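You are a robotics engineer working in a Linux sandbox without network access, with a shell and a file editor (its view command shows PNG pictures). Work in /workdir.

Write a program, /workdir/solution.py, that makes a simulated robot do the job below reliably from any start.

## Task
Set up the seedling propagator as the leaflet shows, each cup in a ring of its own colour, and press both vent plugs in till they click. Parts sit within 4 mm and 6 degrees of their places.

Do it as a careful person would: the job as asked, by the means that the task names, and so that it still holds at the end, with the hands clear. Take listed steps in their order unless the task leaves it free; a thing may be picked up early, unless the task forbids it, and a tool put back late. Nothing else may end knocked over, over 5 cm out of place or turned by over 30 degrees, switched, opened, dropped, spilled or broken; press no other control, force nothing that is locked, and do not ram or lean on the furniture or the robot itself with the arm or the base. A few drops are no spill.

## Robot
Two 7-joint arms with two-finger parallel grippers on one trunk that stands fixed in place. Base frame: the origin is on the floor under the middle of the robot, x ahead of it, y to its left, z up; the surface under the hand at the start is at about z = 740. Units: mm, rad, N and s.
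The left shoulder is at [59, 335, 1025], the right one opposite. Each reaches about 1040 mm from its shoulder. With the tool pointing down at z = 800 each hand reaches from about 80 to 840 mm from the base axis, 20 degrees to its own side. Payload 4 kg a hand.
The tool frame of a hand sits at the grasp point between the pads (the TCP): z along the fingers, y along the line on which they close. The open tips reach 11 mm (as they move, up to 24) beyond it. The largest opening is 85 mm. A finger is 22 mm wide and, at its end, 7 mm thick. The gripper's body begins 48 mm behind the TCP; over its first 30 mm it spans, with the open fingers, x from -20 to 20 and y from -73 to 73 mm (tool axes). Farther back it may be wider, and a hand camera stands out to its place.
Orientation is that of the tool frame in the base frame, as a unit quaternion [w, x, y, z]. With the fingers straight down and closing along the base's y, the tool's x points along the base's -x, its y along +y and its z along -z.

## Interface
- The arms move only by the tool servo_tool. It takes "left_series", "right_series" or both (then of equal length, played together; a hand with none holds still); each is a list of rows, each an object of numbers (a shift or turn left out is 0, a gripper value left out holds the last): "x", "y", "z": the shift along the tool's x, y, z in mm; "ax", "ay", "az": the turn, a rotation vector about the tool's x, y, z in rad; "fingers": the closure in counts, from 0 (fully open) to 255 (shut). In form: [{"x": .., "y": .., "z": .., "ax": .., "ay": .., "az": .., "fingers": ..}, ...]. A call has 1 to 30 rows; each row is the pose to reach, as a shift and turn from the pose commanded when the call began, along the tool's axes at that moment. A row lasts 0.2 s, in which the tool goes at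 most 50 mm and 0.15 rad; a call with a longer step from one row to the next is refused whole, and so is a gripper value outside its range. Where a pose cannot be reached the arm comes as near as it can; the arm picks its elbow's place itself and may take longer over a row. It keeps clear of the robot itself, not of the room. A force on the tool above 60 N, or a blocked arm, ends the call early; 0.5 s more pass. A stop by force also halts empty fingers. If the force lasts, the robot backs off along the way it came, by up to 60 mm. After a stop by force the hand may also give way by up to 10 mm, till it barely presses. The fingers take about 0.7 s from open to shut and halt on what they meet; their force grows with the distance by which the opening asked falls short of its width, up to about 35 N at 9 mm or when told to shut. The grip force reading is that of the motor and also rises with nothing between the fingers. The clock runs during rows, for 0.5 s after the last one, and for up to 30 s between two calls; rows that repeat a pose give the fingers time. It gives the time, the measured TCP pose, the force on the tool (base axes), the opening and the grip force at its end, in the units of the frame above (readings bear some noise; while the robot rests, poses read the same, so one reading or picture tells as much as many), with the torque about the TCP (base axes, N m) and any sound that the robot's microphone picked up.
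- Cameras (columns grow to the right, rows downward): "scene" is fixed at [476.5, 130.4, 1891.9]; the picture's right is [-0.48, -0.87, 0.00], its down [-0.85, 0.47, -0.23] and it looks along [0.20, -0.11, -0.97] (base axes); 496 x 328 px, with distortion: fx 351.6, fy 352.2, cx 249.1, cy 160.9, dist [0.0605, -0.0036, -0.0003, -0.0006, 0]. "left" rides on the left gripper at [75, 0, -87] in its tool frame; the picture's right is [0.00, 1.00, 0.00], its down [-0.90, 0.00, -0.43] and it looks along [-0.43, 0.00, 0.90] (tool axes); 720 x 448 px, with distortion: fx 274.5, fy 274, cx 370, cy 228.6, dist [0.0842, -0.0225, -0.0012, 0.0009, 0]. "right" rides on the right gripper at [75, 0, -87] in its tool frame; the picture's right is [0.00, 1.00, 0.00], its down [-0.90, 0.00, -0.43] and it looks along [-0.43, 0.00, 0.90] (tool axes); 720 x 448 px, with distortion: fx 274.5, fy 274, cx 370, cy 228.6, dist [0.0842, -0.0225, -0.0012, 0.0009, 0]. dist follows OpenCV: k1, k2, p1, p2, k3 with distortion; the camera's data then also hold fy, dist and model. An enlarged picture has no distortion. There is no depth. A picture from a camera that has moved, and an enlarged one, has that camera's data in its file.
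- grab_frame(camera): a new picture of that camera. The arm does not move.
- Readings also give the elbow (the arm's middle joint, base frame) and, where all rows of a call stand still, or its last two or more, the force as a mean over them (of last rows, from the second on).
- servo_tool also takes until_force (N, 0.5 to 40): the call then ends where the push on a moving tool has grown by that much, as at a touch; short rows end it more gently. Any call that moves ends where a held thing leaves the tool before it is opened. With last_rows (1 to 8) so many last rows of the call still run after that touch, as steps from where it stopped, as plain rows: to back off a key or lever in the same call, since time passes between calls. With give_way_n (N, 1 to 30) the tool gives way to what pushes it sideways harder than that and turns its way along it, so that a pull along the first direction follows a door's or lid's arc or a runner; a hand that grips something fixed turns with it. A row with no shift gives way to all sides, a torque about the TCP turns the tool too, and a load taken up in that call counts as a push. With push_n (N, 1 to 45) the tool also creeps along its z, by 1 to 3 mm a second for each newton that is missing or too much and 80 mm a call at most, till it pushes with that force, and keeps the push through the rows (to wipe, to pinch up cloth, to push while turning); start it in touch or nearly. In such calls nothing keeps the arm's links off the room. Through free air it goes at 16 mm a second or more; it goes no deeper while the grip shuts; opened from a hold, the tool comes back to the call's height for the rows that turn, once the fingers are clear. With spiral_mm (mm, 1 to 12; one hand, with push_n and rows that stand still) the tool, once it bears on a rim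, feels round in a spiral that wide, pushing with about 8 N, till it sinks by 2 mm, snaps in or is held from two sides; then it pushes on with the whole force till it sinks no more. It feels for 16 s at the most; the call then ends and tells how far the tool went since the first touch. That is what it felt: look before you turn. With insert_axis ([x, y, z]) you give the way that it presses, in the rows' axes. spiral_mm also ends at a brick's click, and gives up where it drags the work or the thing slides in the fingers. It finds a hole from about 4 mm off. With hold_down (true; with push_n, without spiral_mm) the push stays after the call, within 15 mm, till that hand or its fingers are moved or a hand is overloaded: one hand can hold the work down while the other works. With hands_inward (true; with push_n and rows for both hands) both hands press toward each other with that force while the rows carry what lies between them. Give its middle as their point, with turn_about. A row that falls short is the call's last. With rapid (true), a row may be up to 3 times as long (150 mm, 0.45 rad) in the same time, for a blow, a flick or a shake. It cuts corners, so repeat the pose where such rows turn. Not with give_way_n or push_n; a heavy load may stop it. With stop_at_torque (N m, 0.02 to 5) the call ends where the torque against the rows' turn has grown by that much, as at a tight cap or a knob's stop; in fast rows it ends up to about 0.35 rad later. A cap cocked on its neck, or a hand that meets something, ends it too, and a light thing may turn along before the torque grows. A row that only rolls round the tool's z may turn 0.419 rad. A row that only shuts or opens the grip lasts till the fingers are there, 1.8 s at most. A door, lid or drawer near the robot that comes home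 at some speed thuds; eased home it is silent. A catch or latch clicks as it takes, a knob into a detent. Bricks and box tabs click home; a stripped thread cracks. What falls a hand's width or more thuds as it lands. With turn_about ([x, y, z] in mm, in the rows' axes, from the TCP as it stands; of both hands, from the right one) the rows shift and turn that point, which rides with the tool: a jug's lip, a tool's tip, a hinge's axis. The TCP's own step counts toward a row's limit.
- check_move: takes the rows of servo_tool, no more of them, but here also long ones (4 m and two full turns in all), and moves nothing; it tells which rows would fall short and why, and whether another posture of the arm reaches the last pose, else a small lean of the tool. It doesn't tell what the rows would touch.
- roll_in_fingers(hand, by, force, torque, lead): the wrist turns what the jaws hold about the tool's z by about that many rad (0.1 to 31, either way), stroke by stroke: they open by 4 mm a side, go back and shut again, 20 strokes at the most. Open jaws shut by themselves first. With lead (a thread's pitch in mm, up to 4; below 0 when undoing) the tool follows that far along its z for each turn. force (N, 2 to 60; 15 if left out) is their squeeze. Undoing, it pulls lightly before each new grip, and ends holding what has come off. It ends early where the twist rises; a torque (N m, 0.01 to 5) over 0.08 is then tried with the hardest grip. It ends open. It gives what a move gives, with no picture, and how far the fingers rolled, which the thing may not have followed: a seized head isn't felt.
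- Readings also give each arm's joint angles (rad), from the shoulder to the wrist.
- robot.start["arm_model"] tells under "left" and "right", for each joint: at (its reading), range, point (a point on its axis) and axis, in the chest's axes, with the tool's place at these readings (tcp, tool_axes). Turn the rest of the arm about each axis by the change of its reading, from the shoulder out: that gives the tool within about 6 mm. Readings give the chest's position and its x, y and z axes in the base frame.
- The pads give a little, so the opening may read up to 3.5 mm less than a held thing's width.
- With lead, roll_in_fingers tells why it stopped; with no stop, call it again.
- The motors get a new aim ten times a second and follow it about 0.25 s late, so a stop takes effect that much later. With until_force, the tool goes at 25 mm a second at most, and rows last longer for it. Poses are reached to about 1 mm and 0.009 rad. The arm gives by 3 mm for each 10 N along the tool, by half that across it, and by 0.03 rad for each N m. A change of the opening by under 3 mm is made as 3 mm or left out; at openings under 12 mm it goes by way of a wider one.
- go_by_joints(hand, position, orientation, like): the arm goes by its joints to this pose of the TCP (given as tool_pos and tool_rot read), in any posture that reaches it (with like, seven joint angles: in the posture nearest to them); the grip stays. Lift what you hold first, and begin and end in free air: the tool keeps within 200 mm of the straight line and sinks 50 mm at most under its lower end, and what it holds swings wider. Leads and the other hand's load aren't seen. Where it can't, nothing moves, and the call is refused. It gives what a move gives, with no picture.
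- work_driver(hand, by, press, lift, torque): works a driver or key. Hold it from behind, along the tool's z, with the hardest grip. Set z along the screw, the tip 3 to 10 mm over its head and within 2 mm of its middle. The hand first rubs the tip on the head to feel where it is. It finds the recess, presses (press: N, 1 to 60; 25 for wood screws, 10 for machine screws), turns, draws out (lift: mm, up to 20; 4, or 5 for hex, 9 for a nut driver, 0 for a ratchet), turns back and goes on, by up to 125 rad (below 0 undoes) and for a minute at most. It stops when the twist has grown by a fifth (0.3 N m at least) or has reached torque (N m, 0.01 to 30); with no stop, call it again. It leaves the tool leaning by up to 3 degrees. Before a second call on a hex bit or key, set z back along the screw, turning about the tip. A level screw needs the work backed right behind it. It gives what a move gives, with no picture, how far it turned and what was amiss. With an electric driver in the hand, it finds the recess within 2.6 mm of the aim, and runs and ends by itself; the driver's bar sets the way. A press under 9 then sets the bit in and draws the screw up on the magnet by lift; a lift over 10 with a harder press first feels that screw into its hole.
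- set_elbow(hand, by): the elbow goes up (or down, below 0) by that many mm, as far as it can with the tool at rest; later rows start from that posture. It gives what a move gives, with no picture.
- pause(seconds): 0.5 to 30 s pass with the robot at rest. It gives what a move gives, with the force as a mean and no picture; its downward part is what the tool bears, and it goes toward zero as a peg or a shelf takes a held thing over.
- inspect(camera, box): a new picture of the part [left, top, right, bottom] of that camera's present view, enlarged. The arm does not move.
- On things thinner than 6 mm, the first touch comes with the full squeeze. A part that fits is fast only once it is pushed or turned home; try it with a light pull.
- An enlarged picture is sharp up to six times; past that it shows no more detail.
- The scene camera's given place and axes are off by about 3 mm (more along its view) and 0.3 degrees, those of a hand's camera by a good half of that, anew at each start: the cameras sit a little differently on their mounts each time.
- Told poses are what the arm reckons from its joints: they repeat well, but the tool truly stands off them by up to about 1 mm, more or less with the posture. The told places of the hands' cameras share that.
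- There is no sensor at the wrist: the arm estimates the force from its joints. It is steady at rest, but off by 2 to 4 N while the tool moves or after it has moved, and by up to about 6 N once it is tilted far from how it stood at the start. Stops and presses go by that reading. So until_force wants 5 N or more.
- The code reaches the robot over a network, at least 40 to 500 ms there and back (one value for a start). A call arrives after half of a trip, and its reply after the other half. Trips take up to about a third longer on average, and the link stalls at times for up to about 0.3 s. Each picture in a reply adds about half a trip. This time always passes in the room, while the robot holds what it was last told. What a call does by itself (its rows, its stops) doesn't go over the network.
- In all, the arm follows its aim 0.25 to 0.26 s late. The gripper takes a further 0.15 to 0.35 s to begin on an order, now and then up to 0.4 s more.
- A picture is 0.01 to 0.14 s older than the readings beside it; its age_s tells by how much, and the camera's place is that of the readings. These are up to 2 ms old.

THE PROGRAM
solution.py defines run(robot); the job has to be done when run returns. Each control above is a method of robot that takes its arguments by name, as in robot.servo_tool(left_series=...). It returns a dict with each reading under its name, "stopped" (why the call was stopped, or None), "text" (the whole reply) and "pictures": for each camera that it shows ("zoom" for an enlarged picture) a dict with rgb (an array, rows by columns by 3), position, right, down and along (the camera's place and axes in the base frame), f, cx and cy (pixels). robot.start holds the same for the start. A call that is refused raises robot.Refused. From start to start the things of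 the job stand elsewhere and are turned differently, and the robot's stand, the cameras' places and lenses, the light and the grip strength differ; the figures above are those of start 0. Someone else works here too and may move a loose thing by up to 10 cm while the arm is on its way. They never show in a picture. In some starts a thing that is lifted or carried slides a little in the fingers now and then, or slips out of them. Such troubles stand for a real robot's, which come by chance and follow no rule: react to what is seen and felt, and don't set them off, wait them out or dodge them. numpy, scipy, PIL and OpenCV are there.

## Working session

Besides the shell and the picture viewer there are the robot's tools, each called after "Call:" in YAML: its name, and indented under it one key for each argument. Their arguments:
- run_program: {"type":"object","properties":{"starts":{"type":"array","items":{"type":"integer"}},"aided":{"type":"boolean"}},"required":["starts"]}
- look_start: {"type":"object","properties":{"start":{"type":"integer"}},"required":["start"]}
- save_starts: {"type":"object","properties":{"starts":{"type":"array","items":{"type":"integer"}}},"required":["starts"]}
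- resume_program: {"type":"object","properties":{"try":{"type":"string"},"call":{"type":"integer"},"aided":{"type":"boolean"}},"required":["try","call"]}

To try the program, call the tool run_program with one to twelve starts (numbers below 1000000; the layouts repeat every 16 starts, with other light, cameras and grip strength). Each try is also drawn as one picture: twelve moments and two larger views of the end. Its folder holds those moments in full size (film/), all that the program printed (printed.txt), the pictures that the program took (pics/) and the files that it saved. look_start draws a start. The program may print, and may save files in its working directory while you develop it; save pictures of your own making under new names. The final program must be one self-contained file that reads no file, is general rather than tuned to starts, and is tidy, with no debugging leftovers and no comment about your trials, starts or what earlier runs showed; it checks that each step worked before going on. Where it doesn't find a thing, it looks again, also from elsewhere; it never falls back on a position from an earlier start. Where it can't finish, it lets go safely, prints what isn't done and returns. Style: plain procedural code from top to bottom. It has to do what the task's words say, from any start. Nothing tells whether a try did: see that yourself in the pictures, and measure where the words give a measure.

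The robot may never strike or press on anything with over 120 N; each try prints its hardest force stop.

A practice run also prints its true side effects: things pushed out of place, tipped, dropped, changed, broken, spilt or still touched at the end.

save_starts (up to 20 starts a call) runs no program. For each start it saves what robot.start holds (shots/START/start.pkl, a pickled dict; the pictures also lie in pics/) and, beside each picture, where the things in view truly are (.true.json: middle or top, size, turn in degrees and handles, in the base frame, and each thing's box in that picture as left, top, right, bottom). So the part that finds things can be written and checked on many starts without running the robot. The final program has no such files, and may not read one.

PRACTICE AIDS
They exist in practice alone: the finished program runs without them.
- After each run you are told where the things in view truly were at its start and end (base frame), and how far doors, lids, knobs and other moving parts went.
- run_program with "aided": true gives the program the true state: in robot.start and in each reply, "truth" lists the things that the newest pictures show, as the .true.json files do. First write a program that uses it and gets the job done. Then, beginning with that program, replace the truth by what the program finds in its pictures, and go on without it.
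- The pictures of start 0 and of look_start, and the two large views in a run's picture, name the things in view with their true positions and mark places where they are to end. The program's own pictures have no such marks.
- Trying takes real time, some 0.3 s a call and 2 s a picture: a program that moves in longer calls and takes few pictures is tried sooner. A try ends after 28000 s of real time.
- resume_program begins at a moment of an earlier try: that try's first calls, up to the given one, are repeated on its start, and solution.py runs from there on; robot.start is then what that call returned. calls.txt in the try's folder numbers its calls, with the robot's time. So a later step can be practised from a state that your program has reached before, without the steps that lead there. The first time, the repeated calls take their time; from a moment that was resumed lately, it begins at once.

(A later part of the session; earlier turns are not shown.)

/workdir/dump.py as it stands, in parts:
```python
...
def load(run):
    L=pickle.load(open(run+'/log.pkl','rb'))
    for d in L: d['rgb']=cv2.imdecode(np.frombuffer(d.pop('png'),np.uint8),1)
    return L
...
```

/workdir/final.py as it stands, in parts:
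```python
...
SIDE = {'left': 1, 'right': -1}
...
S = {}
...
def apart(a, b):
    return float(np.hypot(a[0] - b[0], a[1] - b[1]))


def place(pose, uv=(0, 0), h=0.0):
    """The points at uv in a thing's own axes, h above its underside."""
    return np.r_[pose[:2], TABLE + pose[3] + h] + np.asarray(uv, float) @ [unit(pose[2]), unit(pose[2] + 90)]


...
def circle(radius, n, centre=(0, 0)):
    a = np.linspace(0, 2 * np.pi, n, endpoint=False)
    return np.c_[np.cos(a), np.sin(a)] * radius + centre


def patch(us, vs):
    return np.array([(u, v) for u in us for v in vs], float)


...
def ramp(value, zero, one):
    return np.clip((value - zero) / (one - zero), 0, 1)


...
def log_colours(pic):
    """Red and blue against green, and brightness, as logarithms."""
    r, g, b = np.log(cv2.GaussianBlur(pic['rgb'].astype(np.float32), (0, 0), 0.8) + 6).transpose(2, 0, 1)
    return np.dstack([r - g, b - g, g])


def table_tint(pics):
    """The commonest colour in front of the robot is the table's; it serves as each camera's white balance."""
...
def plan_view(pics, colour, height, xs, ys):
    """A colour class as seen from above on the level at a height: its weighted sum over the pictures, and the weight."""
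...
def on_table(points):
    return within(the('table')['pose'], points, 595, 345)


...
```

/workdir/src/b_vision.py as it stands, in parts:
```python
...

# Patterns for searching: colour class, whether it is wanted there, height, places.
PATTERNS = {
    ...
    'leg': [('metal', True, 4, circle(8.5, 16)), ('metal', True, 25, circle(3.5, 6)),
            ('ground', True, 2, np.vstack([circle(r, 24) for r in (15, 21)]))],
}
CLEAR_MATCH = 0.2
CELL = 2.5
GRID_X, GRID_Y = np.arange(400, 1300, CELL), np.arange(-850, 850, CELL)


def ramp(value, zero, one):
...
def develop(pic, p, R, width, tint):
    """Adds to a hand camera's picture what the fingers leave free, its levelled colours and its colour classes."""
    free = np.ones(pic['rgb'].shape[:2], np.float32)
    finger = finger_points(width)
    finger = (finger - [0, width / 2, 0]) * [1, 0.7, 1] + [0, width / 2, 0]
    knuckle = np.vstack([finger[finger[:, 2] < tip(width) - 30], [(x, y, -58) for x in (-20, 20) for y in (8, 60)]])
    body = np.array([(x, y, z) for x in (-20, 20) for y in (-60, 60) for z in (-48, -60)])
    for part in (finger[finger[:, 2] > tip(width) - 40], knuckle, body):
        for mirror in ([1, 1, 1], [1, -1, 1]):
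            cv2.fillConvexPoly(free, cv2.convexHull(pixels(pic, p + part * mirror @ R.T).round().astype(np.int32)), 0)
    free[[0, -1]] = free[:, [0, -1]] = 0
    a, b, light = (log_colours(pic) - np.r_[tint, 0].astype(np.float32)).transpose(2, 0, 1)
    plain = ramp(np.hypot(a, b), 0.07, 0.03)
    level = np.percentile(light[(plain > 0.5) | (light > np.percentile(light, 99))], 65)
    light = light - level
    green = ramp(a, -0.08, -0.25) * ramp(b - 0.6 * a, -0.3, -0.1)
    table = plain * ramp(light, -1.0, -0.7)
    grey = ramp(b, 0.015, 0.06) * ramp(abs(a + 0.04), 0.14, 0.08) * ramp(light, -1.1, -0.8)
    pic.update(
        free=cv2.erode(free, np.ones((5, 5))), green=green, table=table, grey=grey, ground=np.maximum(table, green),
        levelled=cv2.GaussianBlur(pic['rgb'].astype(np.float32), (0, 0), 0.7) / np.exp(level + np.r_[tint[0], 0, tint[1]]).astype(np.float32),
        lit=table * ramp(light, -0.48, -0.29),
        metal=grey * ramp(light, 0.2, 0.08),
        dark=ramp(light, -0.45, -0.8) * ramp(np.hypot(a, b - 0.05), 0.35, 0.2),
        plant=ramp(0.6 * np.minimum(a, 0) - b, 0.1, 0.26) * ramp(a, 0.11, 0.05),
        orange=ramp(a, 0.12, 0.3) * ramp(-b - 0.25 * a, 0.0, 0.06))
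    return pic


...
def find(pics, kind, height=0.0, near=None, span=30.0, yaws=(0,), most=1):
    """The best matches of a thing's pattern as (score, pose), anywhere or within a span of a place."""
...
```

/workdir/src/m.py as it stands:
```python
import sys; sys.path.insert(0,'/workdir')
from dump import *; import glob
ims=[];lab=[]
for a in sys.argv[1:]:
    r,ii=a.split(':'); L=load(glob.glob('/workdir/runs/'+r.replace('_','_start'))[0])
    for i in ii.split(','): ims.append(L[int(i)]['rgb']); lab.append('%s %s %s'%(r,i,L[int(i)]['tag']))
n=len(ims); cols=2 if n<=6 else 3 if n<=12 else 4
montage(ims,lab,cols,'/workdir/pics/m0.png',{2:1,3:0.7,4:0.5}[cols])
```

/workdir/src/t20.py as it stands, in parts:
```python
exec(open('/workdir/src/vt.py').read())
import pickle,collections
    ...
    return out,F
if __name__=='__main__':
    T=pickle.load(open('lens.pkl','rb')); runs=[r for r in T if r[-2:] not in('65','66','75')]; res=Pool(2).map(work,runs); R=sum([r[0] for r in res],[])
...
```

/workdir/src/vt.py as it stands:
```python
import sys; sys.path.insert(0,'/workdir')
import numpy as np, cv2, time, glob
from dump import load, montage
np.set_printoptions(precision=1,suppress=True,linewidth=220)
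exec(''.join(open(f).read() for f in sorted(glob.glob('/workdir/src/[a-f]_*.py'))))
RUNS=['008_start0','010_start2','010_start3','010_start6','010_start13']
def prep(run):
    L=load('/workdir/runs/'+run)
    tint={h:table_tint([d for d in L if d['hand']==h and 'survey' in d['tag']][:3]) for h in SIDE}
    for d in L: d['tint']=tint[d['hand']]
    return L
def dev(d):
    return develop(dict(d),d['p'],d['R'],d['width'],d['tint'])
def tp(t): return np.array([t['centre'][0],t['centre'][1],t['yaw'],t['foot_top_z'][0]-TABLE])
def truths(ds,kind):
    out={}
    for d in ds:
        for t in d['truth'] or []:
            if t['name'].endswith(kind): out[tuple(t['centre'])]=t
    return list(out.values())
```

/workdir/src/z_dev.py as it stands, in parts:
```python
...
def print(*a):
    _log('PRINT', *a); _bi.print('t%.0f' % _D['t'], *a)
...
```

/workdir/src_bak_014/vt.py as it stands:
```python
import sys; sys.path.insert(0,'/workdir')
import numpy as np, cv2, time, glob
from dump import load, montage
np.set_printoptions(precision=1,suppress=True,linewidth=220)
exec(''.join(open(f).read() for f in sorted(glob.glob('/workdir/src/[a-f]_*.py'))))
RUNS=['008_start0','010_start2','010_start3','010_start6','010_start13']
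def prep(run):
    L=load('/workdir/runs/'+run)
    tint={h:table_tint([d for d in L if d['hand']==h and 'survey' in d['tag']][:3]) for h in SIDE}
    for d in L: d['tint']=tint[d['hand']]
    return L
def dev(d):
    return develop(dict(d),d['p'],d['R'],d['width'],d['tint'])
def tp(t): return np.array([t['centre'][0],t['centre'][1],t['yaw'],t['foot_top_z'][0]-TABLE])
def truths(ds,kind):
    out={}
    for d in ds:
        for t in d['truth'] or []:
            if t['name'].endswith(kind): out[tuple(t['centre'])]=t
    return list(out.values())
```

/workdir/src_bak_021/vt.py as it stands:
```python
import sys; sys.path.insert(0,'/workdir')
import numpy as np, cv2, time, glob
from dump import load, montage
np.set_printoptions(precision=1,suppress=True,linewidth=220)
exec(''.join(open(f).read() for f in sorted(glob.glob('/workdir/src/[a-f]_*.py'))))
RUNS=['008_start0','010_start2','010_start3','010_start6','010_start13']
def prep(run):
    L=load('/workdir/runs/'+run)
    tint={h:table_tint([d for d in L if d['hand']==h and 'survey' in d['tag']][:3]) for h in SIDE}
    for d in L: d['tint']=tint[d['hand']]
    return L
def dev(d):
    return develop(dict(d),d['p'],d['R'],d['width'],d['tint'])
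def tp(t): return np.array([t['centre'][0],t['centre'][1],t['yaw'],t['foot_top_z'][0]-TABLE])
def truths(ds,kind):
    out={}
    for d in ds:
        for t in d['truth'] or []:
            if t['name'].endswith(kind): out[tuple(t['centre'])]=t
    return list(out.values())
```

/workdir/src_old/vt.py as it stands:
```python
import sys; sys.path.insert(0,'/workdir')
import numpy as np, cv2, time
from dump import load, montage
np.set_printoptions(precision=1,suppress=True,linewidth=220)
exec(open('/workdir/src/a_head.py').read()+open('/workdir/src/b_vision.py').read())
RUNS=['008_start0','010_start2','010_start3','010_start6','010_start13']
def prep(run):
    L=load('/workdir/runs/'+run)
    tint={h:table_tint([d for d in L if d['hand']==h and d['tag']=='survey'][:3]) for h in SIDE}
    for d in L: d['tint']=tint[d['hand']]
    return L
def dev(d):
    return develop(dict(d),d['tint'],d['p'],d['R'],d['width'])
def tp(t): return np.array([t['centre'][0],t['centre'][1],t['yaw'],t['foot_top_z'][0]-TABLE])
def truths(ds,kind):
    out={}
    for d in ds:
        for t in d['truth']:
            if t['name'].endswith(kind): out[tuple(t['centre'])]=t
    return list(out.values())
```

```bash
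cd /workdir; f=runs/020_start52/log.txt; n=$(grep -an "stopped in.*N\b\|force on the tool r" $f | tail -1 | cut -d: -f1); tail -42 $f | grep -av "pic \|fit " | cut -c1-210 | head -34; python3 - <<'E'
import pickle,glob
s=pickle.load(open(sorted(glob.glob('/workdir/shots/*/start.pkl'))[0],'rb'))
for k,v in s['arm_model']['right'].items(): print(k,v)
E
```

```text
  #171 318 travel/move l [612.9, 46.2, 889.8] F[-0.1, -0.8, 3.3] w85.2 el[161, 47, 1319] q[-0.958, 0.058, 0.182]  
  #173 322 travel/move l [631.2, 72.0, 891.8] F[0.3, 1.0, 2.2] w85.2 el[306, 273, 1361] q[-0.527, 0.49, 1.007]  
  #175 326 make_room/park/travel/move l [480.5, 369.9, 999.0] F[-0.2, -1.0, 0.3] w85.2 el[85, 330, 1445] q[-0.162, 0.588, 0.276]  
  #176 329 travel/move r [699.0, -424.0, 890.6] F[0.0, 0.1, -1.1] w84.9 el[293, -424, 1361] q[0.379, -0.152, -0.15]  
  #178 332 travel/move r [717.1, -447.2, 891.1] F[0.7, -1.4, -1.1] w84.9 el[309, -617, 1203] q[0.602, 1.031, 0.859]  
  #179 334 travel r [717.3, -447.2, 891.5] F[0.7, -1.7, -0.7] w84.9 el[314, -588, 1239] q[0.321, 0.967, 1.018]  
  #181 336 travel/move r [649.9, -348.5, 890.1] F[-0.9, -1.5, -2.4] w84.9 el[278, -368, 1383] q[-0.101, -0.283, 0.178]  
  #183 340 travel/move r [667.7, -373.6, 891.6] F[-0.4, -0.6, -0.9] w84.9 el[290, -575, 1278] q[0.372, 0.777, 0.841]  
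  #184 341 travel r [667.5, -372.7, 891.3] F[-0.2, -0.6, -0.8] w84.9 el[298, -519, 1316] q[-0.051, 0.74, 1.154]  
  #186 344 travel/move r [681.9, -360.1, 884.3] F[0.6, 1.8, 1.0] w84.9 el[430, -320, 1226] q[0.424, 1.628, 0.881]  
  #188 349 travel/move r [666.8, -161.3, 889.9] F[-1.0, -0.6, -1.4] w84.9 el[252, -150, 1354] q[0.024, -0.124, -0.487]  
  #190 352 travel/move r [685.1, -187.0, 891.6] F[1.6, 0.2, -0.3] w84.9 el[352, -466, 1295] q[0.459, 0.623, 0.459]  
  #192 355 travel/move r [560.8, -196.1, 890.7] F[1.3, -1.9, -0.2] w84.9 el[205, -186, 1391] q[-0.295, -0.346, -0.147]  
  #194 358 travel/move r [579.2, -219.8, 891.1] F[0.3, -1.0, -1.2] w84.9 el[284, -511, 1332] q[0.586, 0.475, 0.326]  
  #196 361 travel/move r [592.5, -206.6, 883.6] F[-1.0, 1.6, 0.3] w84.9 el[410, -306, 1256] q[0.695, 1.621, 0.372]  
  #198 365 travel/move r [602.6, -313.6, 890.4] F[-0.4, 0.5, -0.9] w84.9 el[256, -251, 1389] q[0.461, -0.424, -0.583]  
  #200 370 travel/move r [621.0, -335.7, 901.0] F[0.4, 0.9, -0.8] w84.9 el[268, -626, 1237] q[0.918, 0.841, 0.347] stopped in row 11 (right hand): the arm was blocked (upper arm on something outside); the comma
PRINT noview the right hand did not get through: stopped in row 11 (right hand): the arm was blocked (upper arm on something outside); the commanded pose is now the measured one
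  #201 373 travel/move r [633.7, -324.4, 884.4] F[0.1, 1.1, -0.4] w84.9 el[427, -402, 1217] q[1.0, 1.735, 0.485]  [('hardest press of base, trunk or arm so far', '94 N'), ('stops so far', 1)]
  #203 377 make_room/park/travel/move r [479.3, -370.5, 998.8] F[0.1, -1.3, 0.0] w84.9 el[78, -419, 1436] q[0.358, 0.606, -0.216]  [('hardest press of base, trunk or arm so far', '94 N'), ('stops so far', 1)]
  #204 380 travel/move l [586.2, 335.5, 890.7] F[-0.2, -1.1, 2.5] w85.2 el[250, 407, 1392] q[-0.421, -0.445, 0.508]  [('hardest press of base, trunk or arm so far', '94 N'), ('stops so far', 1)]
  #205 382 travel l [586.2, 335.5, 890.7] F[0.1, -0.9, 1.4] w85.2 el[249, 377, 1398] q[-0.239, -0.412, 0.295]  [('left hand out of reach, approached as far as the arm can', 'row 1'), ('hardest press of base, tr
PRINT noview there is no free way for the left hand
  #207 386 travel/move l [617.8, 347.1, 883.4] F[-1.1, -2.2, -1.1] w85.2 el[382, 300, 1293] q[0.314, 1.408, 0.834]  [('hardest press of base, trunk or arm so far', '94 N'), ('stops so far', 1)]
PRINT calls 208 elbow-wall 68 cpu 21 deck leg TILT 97 at [558.0, -149.0, 749.0] deck leg TILT 97 at [674.0, 6.0, 749.0] deck leg TILT 97 at [651.0, 47.0, 749.0] red seedling cup TILT 77 at [737.0, -423.0, 764.0
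at [-0.36774, 0.59935, -1.01508, 1.55177, 0.5236, 1.28386, 2.4213]
range [[-3.05433, 3.05433], [-2.19911, 2.19911], [-3.05433, 3.05433], [0.03491, 2.53073], [-3.05433, 3.05433], [-2.04204, 2.04204], [-3.05433, 3.05433]]
point [[60.0, -330.0, -128.4], [58.1, -335.0, 0.0], [166.5, -383.6, 173.7], [274.3, -421.5, 350.5], [421.7, -285.0, 294.8], [498.1, -217.9, 265.0], [498.2, -217.7, 97.5]]
axis [[0.0, 0.0, 1.0], [0.3594, 0.9332, 0.0], [-0.5264, 0.2027, -0.8257], [-0.465, 0.7444, 0.4792], [-0.7217, -0.6323, 0.2818], [-0.6591, 0.752, -0.0007], [-0.0014, -0.0004, 1.0]]
slides [False, False, False, False, False, False, False]
tcp [498.4, -217.6, -44.5]
tool_axes [[-1.0, 0.0007, -0.0014], [0.0007, 1.0, 0.0004], [0.0014, 0.0004, -1.0]]
```

```bash
cd /workdir; python3 - <<'E'
import pickle,glob
for f in sorted(glob.glob('runs/020*/log.pkl'))+['runs/%s/log.pkl'%r for r in('016_start38','016_start40','016_start42','022_start76','022_start79','022_start66')]:
    L=pickle.load(open(f,'rb')); sv=[i for i,d in enumerate(L) if 'survey' in d['tag']]
    grp=[sv[k:k+6] for k in range(0,len(sv),6)]
    odd={}
    for d in L[grp[-1][0]-12:]:
        for t in d['truth']:
            if t['tilt']>5 and t['name']!='leaflet': odd[t['name'],tuple(int(v/8) for v in t['centre'])]=t
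    print(f[5:16],[g[0] for g in grp],[(t['name'][:1]+t['name'][-3:],*[int(v) for v in t['centre']],t['tilt'],t['yaw']) for t in odd.values()])
print(list(odd.values())[:1], [t for t in L[0]['truth'] if 'seedling' in t['name']][:1])
E
grep -a "PLAN leg\|PRINT" runs/022_start79/log.txt | cut -c1-150 | tail -14
```

```text
020_start51 [0, 25, 31] [('dleg', 582, 170, 749, 97, -94.0), ('dleg', 583, 453, 749, 97, 16.0), ('dleg', 626, 366, 749, 97, 38.0), ('rcup', 643, 31, 764, 77, -8.0), ('wcup', 409, -571, 24, 77, -26.0), ('wcup', 535, -148, 764, 77, -104.0), ('ycup', 576, -459, 764, 77, 94.0), ('rcup', 567, -279, 764, 77, -36.0), ('vlug', 415, 33, 9, 180, -124.0)]
020_start52 [0, 26, 32] [('dleg', 565, -157, 749, 97, 29.0), ('dleg', 674, 6, 749, 97, 124.0), ('dleg', 651, 47, 749, 97, -87.0), ('rcup', 737, -423, 764, 77, -137.0), ('wcup', 688, -349, 763, 77, -173.0), ('wcup', 593, -209, 764, 77, 72.0), ('rcup', 625, -292, 764, 77, -48.0), ('ycup', 705, -162, 764, 77, 8.0), ('dleg', 565, -147, 749, 97, 24.0), ('wcup', 599, -196, 764, 77, 76.0), ('rcup', 640, -314, 764, 77, -58.0), ('dleg', 558, -149, 749, 97, 25.0), ('vlug', 356, -165, 13, 90, 52.0), ('vlug', 624, 336, 753, 90, 141.0)]
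020_start53 [0, 26, 32] [('dleg', 578, -20, 749, 97, 4.0), ('dleg', 569, 414, 749, 97, 178.0), ('dleg', 606, 302, 749, 97, -159.0), ('wcup', 716, -227, 764, 77, -164.0), ('ycup', 126, -233, 24, 77, -19.0), ('wcup', 53, -597, 24, 77, -170.0), ('rcup', -76, -261, 24, 77, 82.0), ('ycup', 685, -348, 764, 77, -21.0), ('ycup', 126, -233, 23, 77, -20.0), ('vlug', 558, -33, 753, 90, 9.0)]
020_start55 [0, 24, 30] [('dleg', 689, 208, 749, 97, 22.0), ('dleg', 596, -104, 749, 97, -55.0), ('dleg', 572, 214, 749, 97, -6.0), ('wcup', 688, -150, 764, 77, 169.0), ('ycup', 648, -431, 764, 77, -141.0), ('wcup', 727, -373, 764, 77, -159.0), ('rcup', 778, -340, 764, 77, 78.0), ('vlug', 829, 144, 749, 180, -174.0)]
020_start57 [0, 23, 29] [('dleg', 653, 125, 749, 97, -161.0), ('dleg', 660, 362, 749, 97, 19.0), ('dleg', 565, 8, 749, 97, 128.0), ('rcup', 832, -330, 767, 71, 129.0), ('wcup', 650, 39, 764, 77, -29.0), ('wcup', 211, 218, 24, 77, 24.0), ('ycup', 628, -304, 764, 77, -11.0), ('dleg', 656, 126, 749, 97, -143.0), ('dleg', 455, -576, 9, 97, -42.0), ('wcup', 673, 84, 764, 77, -106.0)]
020_start58 [0, 25, 31] [('dleg', 700, 275, 749, 97, 177.0), ('dleg', 542, 498, 749, 97, 4.0), ('dleg', 610, 259, 749, 97, -34.0), ('wcup', 545, -10, 763, 77, -74.0), ('wcup', 633, 147, 763, 77, 24.0), ('rcup', 538, -274, 763, 77, 138.0), ('rcup', 630, -174, 764, 77, 104.0), ('ycup', 803, -506, 764, 77, -100.0), ('wcup', 545, 31, 764, 77, -72.0), ('vlug', 126, -519, 13, 90, 22.0)]
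016_start38 [0, 49, 55, 61, 67, 73, 79] [('rcup', 876, -296, 764, 77, -47.0)]
016_start40 [0, 49, 55, 61, 67, 73, 79] [('rcup', 689, -456, 764, 77, 111.0)]
016_start42 [0, 16, 23, 30, 42, 49, 57, 64, 72, 80] [('dleg', 686, 269, 749, 97, 48.0)]
022_start76 [0, 41, 49, 56, 63, 70, 77] [('wcup', 658, 16, 764, 77, 10.0), ('wcup', 666, 15, 764, 77, 19.0), ('wcup', 660, 11, 763, 77, 36.0)]
022_start79 [0, 20, 27, 34] [('dleg', 697, 230, 9, 97, 126.0)]
022_start66 [0, 58] [('ycup', 756, -81, 807, 77, -98.0)]
[{'name': 'yellow seedling cup', 'centre': [756.0, -81.0, 807.0], 'size': [45.0, 45.0, 85.0], 'yaw': -98.0, 'tilt': 77, 'foot_top_z': [770.0, 843.0]}] [{'name': 'red seedling cup', 'centre': [713.0, -363.0, 782.0], 'size': [45.0, 45.0, 85.0], 'yaw': -168.0, 'tilt': 0, 'foot_top_z': [740.0, 825.0]}]
PLAN leg [542.5 125.    0.    0. ] -> [ 711.5 -141.6  -90.2    4. ] effort 8.3 right [40.3 35. ] [-4.8 35. ] 15 0.2s
PRINT Looking again, as the right hand did not get through: stopped in row 7 (right hand): the held thing left the tool; the commanded pose is now the
PLAN leg [985. 235.   0.   0.] -> [ 710.  -141.5  -90.     4. ] effort 109.0 left [ 4.2 50. ] [-83.9  50. ] 15 0.0s
PRINT Looking again, as something is in the way at the leg
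PLAN leg [985. 235.   0.   0.] -> [ 710.  -141.5  -90.     4. ] effort 109.0 left [ 4.2 50. ] [-83.9  50. ] 15 0.0s
PRINT Looking again, as something is in the way at the leg
PLAN leg [987.5 235.    0.    0. ] -> [ 710.  -141.5  -90.     4. ] effort 110.0 left [-5.8 45. ] [-63.9  45. ] 15 0.0s
PRINT Looking again, as something is in the way at the leg
PRINT Looking again, as there is no free way for the left hand
PRINT Looking again, as there is no free way for the left hand
PRINT Looking again, as there is no free way for the left hand
PRINT Looking again, as there is no free way for the left hand
PRINT Not done: 1 leg(s) not fitted, 1 deck(s) not fitted, 6 cup(s) not fitted, 1 dome(s) not fitted, 2 plug(s) not fitted
PRINT calls 144 elbow-wall 312 cpu 92
```

```bash
cd /workdir; python3 src/m.py 020_58:25,27,28,30 020_53:26,28
```

```text
(no output)
```

View /workdir/pics/m0.png

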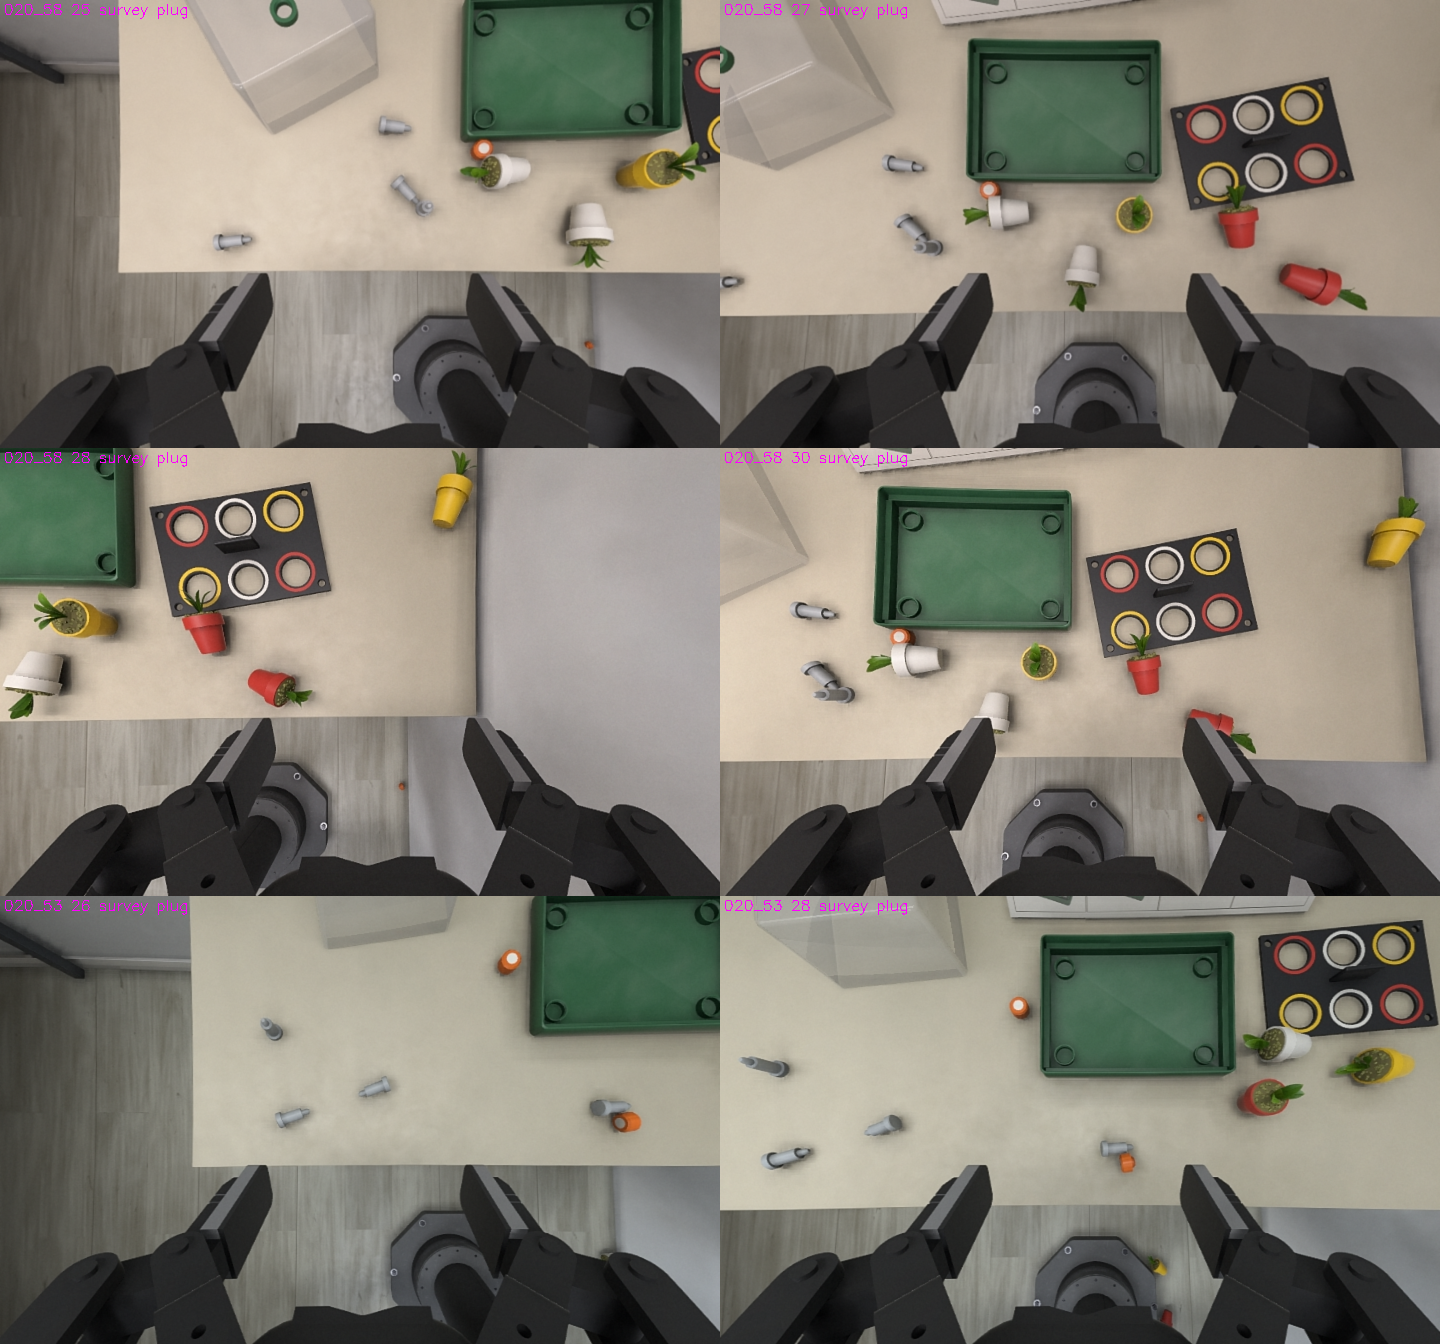

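```bash
cd /workdir; cat > src/t21.py <<'E'
exec(open('/workdir/src/vt.py').read())
def survey_pics(run,i):
    L=load(glob.glob('/workdir/runs/'+run.replace('_','_start'))[0])[i:i+6]
    for h in SIDE:
        t=table_tint([d for d in L if d['hand']==h])
        for d in L:
            if d['hand']==h: d['tint']=t
    return [dev(d) for d in L]
if __name__=='__main__':
    rows=[]
    for run,i in (('020_58',25),('020_52',26),('020_55',24),('020_51',25)):
        pics=survey_pics(run,i)
        for p in pics:
            a,b,l=(log_colours(p)-np.r_[p['tint'],0].astype(np.float32)).transpose(2,0,1)
            p['warm']=ramp(a,0.08,0.2)
        xs,ys=np.arange(850,480,-1.25),np.arange(520,-560,-1.25)
        pv=lambda c,h: plan_view(pics,c,h,xs,ys)[0]
        rows.append(np.hstack([np.dstack([pv('grey',20),pv('plant',28),pv('warm',20)]),np.dstack([pv('metal',8)]*3)]))
    cv2.imwrite('pics/m0.png',(np.vstack(rows)*255).astype(np.uint8))
E
python3 src/t21.py
```

```text
(no output)
```

View /workdir/pics/m0.png

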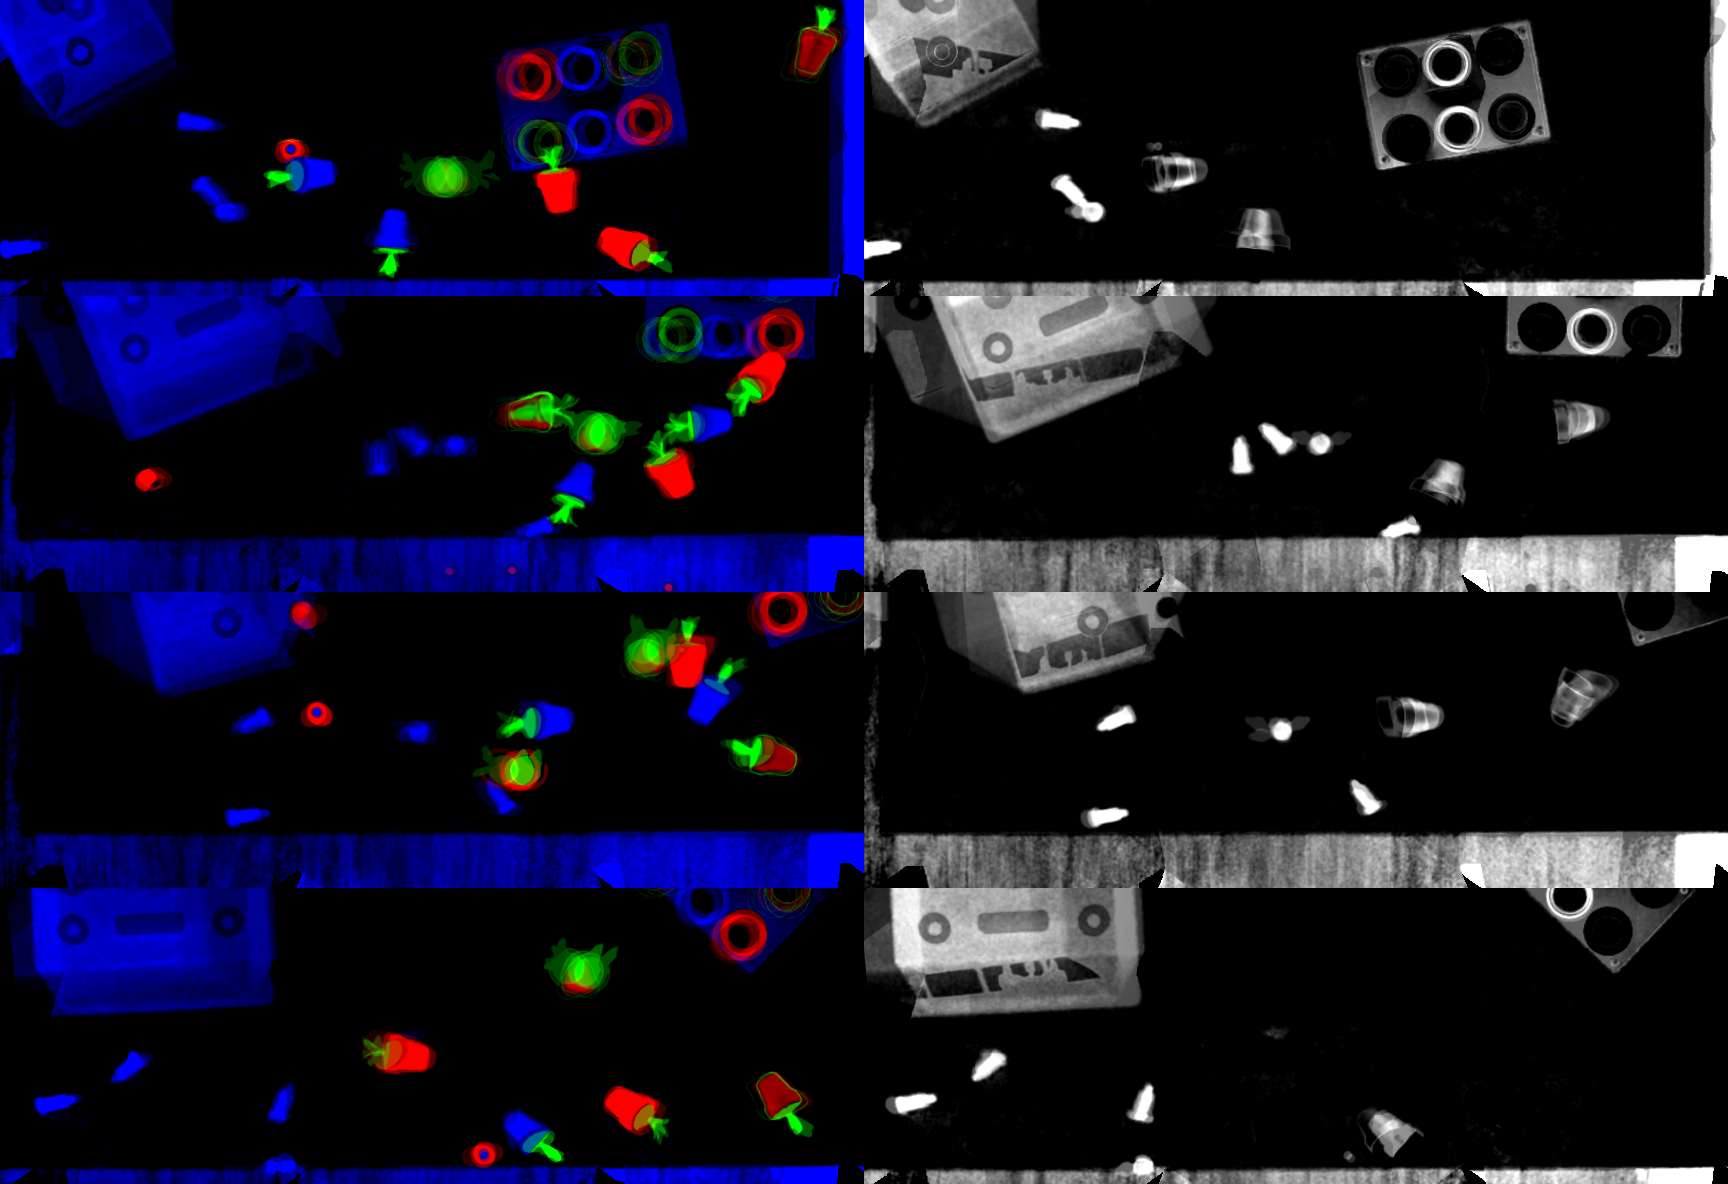

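```bash
cd /workdir; python3 - <<'E'
p='src/b_vision.py'; s=open(p).read()
s=s.replace("""# Patterns for searching""","""
def flanks(profile, share, margin=0.0):
    \"\"\"Points on both sides of a lying part's axis, from its radius at places along it.\"\"\"
    return np.array([(u, side * (share * radius + margin)) for u, radius in profile for side in (-1, 1)])


CUP_PROFILE = [(-37, 15), (-31, 16), (-25, 17), (-19, 18), (-13, 19.5), (-4, 22.5), (2, 22.5)]
LEG_PROFILE = [(-20, 11), (-18, 11), (-10, 7.4), (-3, 7.4), (3, 7.4), (8, 7.4), (17, 2.5), (20, 2.5)]

# Patterns for searching""")
s=s.replace("""            ('ground', True, 2, np.vstack([circle(r, 24) for r in (15, 21)]))],
""","""            ('ground', True, 2, np.vstack([circle(r, 24) for r in (15, 21)]))],
    'fallen cup': [('pot', True, 20, np.vstack([flanks(CUP_PROFILE, share) for share in (0.3, 0.83)])),
                   ('pot', False, 20, np.vstack([flanks(CUP_PROFILE, 1, 4.5), patch((-47, 13), (-12, -4, 4, 12))])),
                   ('plant', True, 28, patch(range(10, 26, 3), (-2.5, 0, 2.5)))],
    'fallen leg': [('metal', True, 9, np.vstack([flanks(LEG_PROFILE, share) for share in (0.2, 0.75)])),
                   ('ground', True, 8, np.vstack([flanks(LEG_PROFILE, 1, 4), patch((-28,), (-7, 0, 7)), [(29, 0)]]))],
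""")
s=s.replace("""        plant=ramp(""","""        pot=np.maximum(np.maximum(grey, ramp(a, 0.08, 0.2)), ramp(b, -0.45, -0.7) * ramp(a, -0.1, 0.0)),
        plant=ramp(""")
open(p,'w').write(s)
E
cat > src/t22.py <<'E'
exec(open('/workdir/src/t21.py').read().split("if __name__")[0])
from multiprocessing import Pool
def work(a):
    pics=survey_pics(*a); out=[]
    T={}
    for t in truths(pics,'leg')+truths(pics,'seedling cup'): T[t['name'],tuple(int(v/12) for v in t['centre'])]=t
    T=[t for t in T.values() if t['centre'][2]>740]
    S['things']=[dict(kind='table',pose=find(pics,'table',yaws=range(-130,-49,2))[0][1])]
    for k in ('cup','leg'):
        U=find(pics,k,most=14); F=find(pics,'fallen '+k,yaws=range(0,360,15),most=14)
        ts=[t for t in T if t['name'].endswith(k) and t['foot_top_z'][0]<743]
        for t in ts:
            u=max([s for s,p in U if apart(p,t['centre'])<30],default=0); f=max([(s,apart(p,t['centre'])) for s,p in F if apart(p,t['centre'])<30],default=(0,0))
            out.append((k,'lying' if t['tilt']>5 else 'up',u,f[0],f[1],a,t['name'][0]))
        for nm,M in (('U',U),('F',F)):
            x=[(s,p) for s,p in M if all(apart(p,t['centre'])>30 for t in T if t['name'].endswith(k)) and on_table(place(p))]
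            if x and x[0][0]>0.3: out.append((k,'false'+nm,x[0][0],0,0,a,str(x[0][1][:2])))
    return out
if __name__=='__main__':
    A=[('020_51',25),('020_51',31),('020_52',26),('020_53',26),('020_55',24),('020_57',23),('020_58',25),('020_58',31),('016_38',49),('016_40',49),('016_42',16),('022_76',41),('022_79',20),('022_67',22)]+[('022_%d'%s,0) for s in (63,64,65,66,68,73,75,76)]
    R=sum(Pool(2).map(work,A),[])
    for k in ('cup','leg'):
        for c in ('lying','up'):
            X=[r for r in R if r[:2]==(k,c)]; X.sort(key=lambda r:(r[3]-r[2])*(1 if c=='lying' else -1))
            print(k,c,len(X),'U min/med/max',np.percentile([100*r[2] for r in X],(0,50,100)),'F',np.percentile([100*r[3] for r in X],(0,50,100)),'dist',np.percentile([r[4] for r in X],(50,90)))
            for r in X[:5]: print('     U %.2f F %.2f d %.0f'%r[2:5],r[5],r[6])
        print([(r[1][-1],round(r[2],2),r[5][0],r[6]) for r in R if r[0]==k and r[1].startswith('false')])
E
time python3 src/t22.py
```

```text
cup lying 34 U min/med/max [29.1 45.9 67.8] F [31.9 61.2 84.2] dist [3.3 7. ]
     U 0.46 F 0.33 d 3 ('020_57', 23) r
     U 0.68 F 0.62 d 5 ('020_53', 26) w
     U 0.61 F 0.60 d 3 ('020_55', 24) w
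     U 0.33 F 0.32 d 4 ('020_51', 25) r
     U 0.49 F 0.50 d 4 ('020_58', 25) r
cup up 79 U min/med/max [72.1 85.  92.7] F [ 0.  19.5 48.9] dist [ 6.4 22.8]
     U 0.80 F 0.49 d 15 ('022_76', 0) y
     U 0.83 F 0.44 d 17 ('020_55', 24) r
     U 0.87 F 0.38 d 14 ('022_75', 0) y
     U 0.74 F 0.23 d 6 ('020_51', 25) y
     U 0.72 F 0.22 d 9 ('020_51', 31) y
[('U', 0.41, '022_76', '[ 527.5 -705. ]'), ('F', 0.37, '022_76', '[ 537.5 -717.5]')]
leg lying 24 U min/med/max [43.3 61.8 73.6] F [67.7 81.3 91.5] dist [2.1 4.1]
     U 0.69 F 0.74 d 4 ('020_57', 23) d
     U 0.66 F 0.73 d 5 ('020_53', 26) d
     U 0.59 F 0.68 d 1 ('020_55', 24) d
     U 0.73 F 0.87 d 2 ('020_55', 24) d
     U 0.69 F 0.84 d 3 ('020_53', 26) d
leg up 41 U min/med/max [65.  86.1 91.5] F [ 0.  57.5 67.7] dist [10.  14.1]
     U 0.65 F 0.58 d 17 ('020_51', 31) d
     U 0.72 F 0.62 d 13 ('020_51', 25) d
     U 0.84 F 0.68 d 12 ('022_66', 0) d
     U 0.84 F 0.66 d 12 ('022_64', 0) d
     U 0.80 F 0.57 d 4 ('022_66', 0) d
[('U', 0.63, '020_51', '[942.5 242.5]'), ('F', 0.63, '020_51', '[ 497.5 -567.5]'), ('U', 0.57, '020_51', '[945.  242.5]'), ('F', 0.56, '020_51', '[937.5 230. ]'), ('U', 0.52, '020_52', '[1032.5 -340. ]'), ('F', 0.61, '020_52', '[1027.5 -325. ]'), ('U', 0.48, '020_53', '[977.5 397.5]'), ('F', 0.58, '020_53', '[1007.5  400. ]'), ('U', 0.54, '020_55', '[ 950.  -282.5]'), ('F', 0.57, '020_55', '[ 947.5 -270. ]'), ('U', 0.5, '020_57', '[990. 270.]'), ('F', 0.58, '020_57', '[937.5 220. ]'), ('U', 0.52, '020_58', '[762.5 492.5]'), ('F', 0.58, '020_58', '[1067.5  247.5]'), ('U', 0.57, '020_58', '[955.  392.5]'), ('F', 0.6, '020_58', '[965. 395.]'), ('U', 0.59, '016_38', '[ 980. -320.]'), ('F', 0.6, '016_38', '[ 975. -305.]'), ('U', 0.54, '016_40', '[ 965.  -337.5]'), ('F', 0.66, '016_40', '[ 497.5 -550.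 ]'), ('U', 0.58, '016_42', '[957.5 395. ]'), ('F', 0.59, '016_42', '[965.  397.5]'), ('U', 0.54, '022_76', '[915.  -22.5]'), ('F', 0.58, '022_76', '[ 520.  -672.5]'), ('U', 0.53, '022_79', '[985. 235.]'), ('F', 0.59, '022_79', '[ 495.  -212.5]'), ('U', 0.51, '022_67', '[942.5 245. ]'), ('F', 0.54, '022_67', '[952.5 247.5]'), ('U', 0.62, '022_63', '[985. 235.]'), ('F', 0.69, '022_63', '[ 495. -570.]'), ('F', 0.58, '022_64', '[ 495.  -532.5]'), ('F', 0.63, '022_65', '[1085.   252.5]'), ('F', 0.69, '022_66', '[ 500.  -562.5]'), ('U', 0.57, '022_68', '[1032.5 -340. ]'), ('F', 0.56, '022_68', '[1025. -325.]'), ('U', 0.58, '022_73', '[985. 270.]'), ('F', 0.61, '022_73', '[982.5 257.5]'), ('U', 0.49, '022_75', '[ 945. -315.]'), ('F', 0.59, '022_75', '[ 495.  -532.5]'), ('U', 0.48, '022_76', '[912.5 -25. ]'), ('F', 0.63, '022_76', '[ 495. -570.]')]
real	1m30.479s
user	2m28.711s
sys	0m15.890s
```

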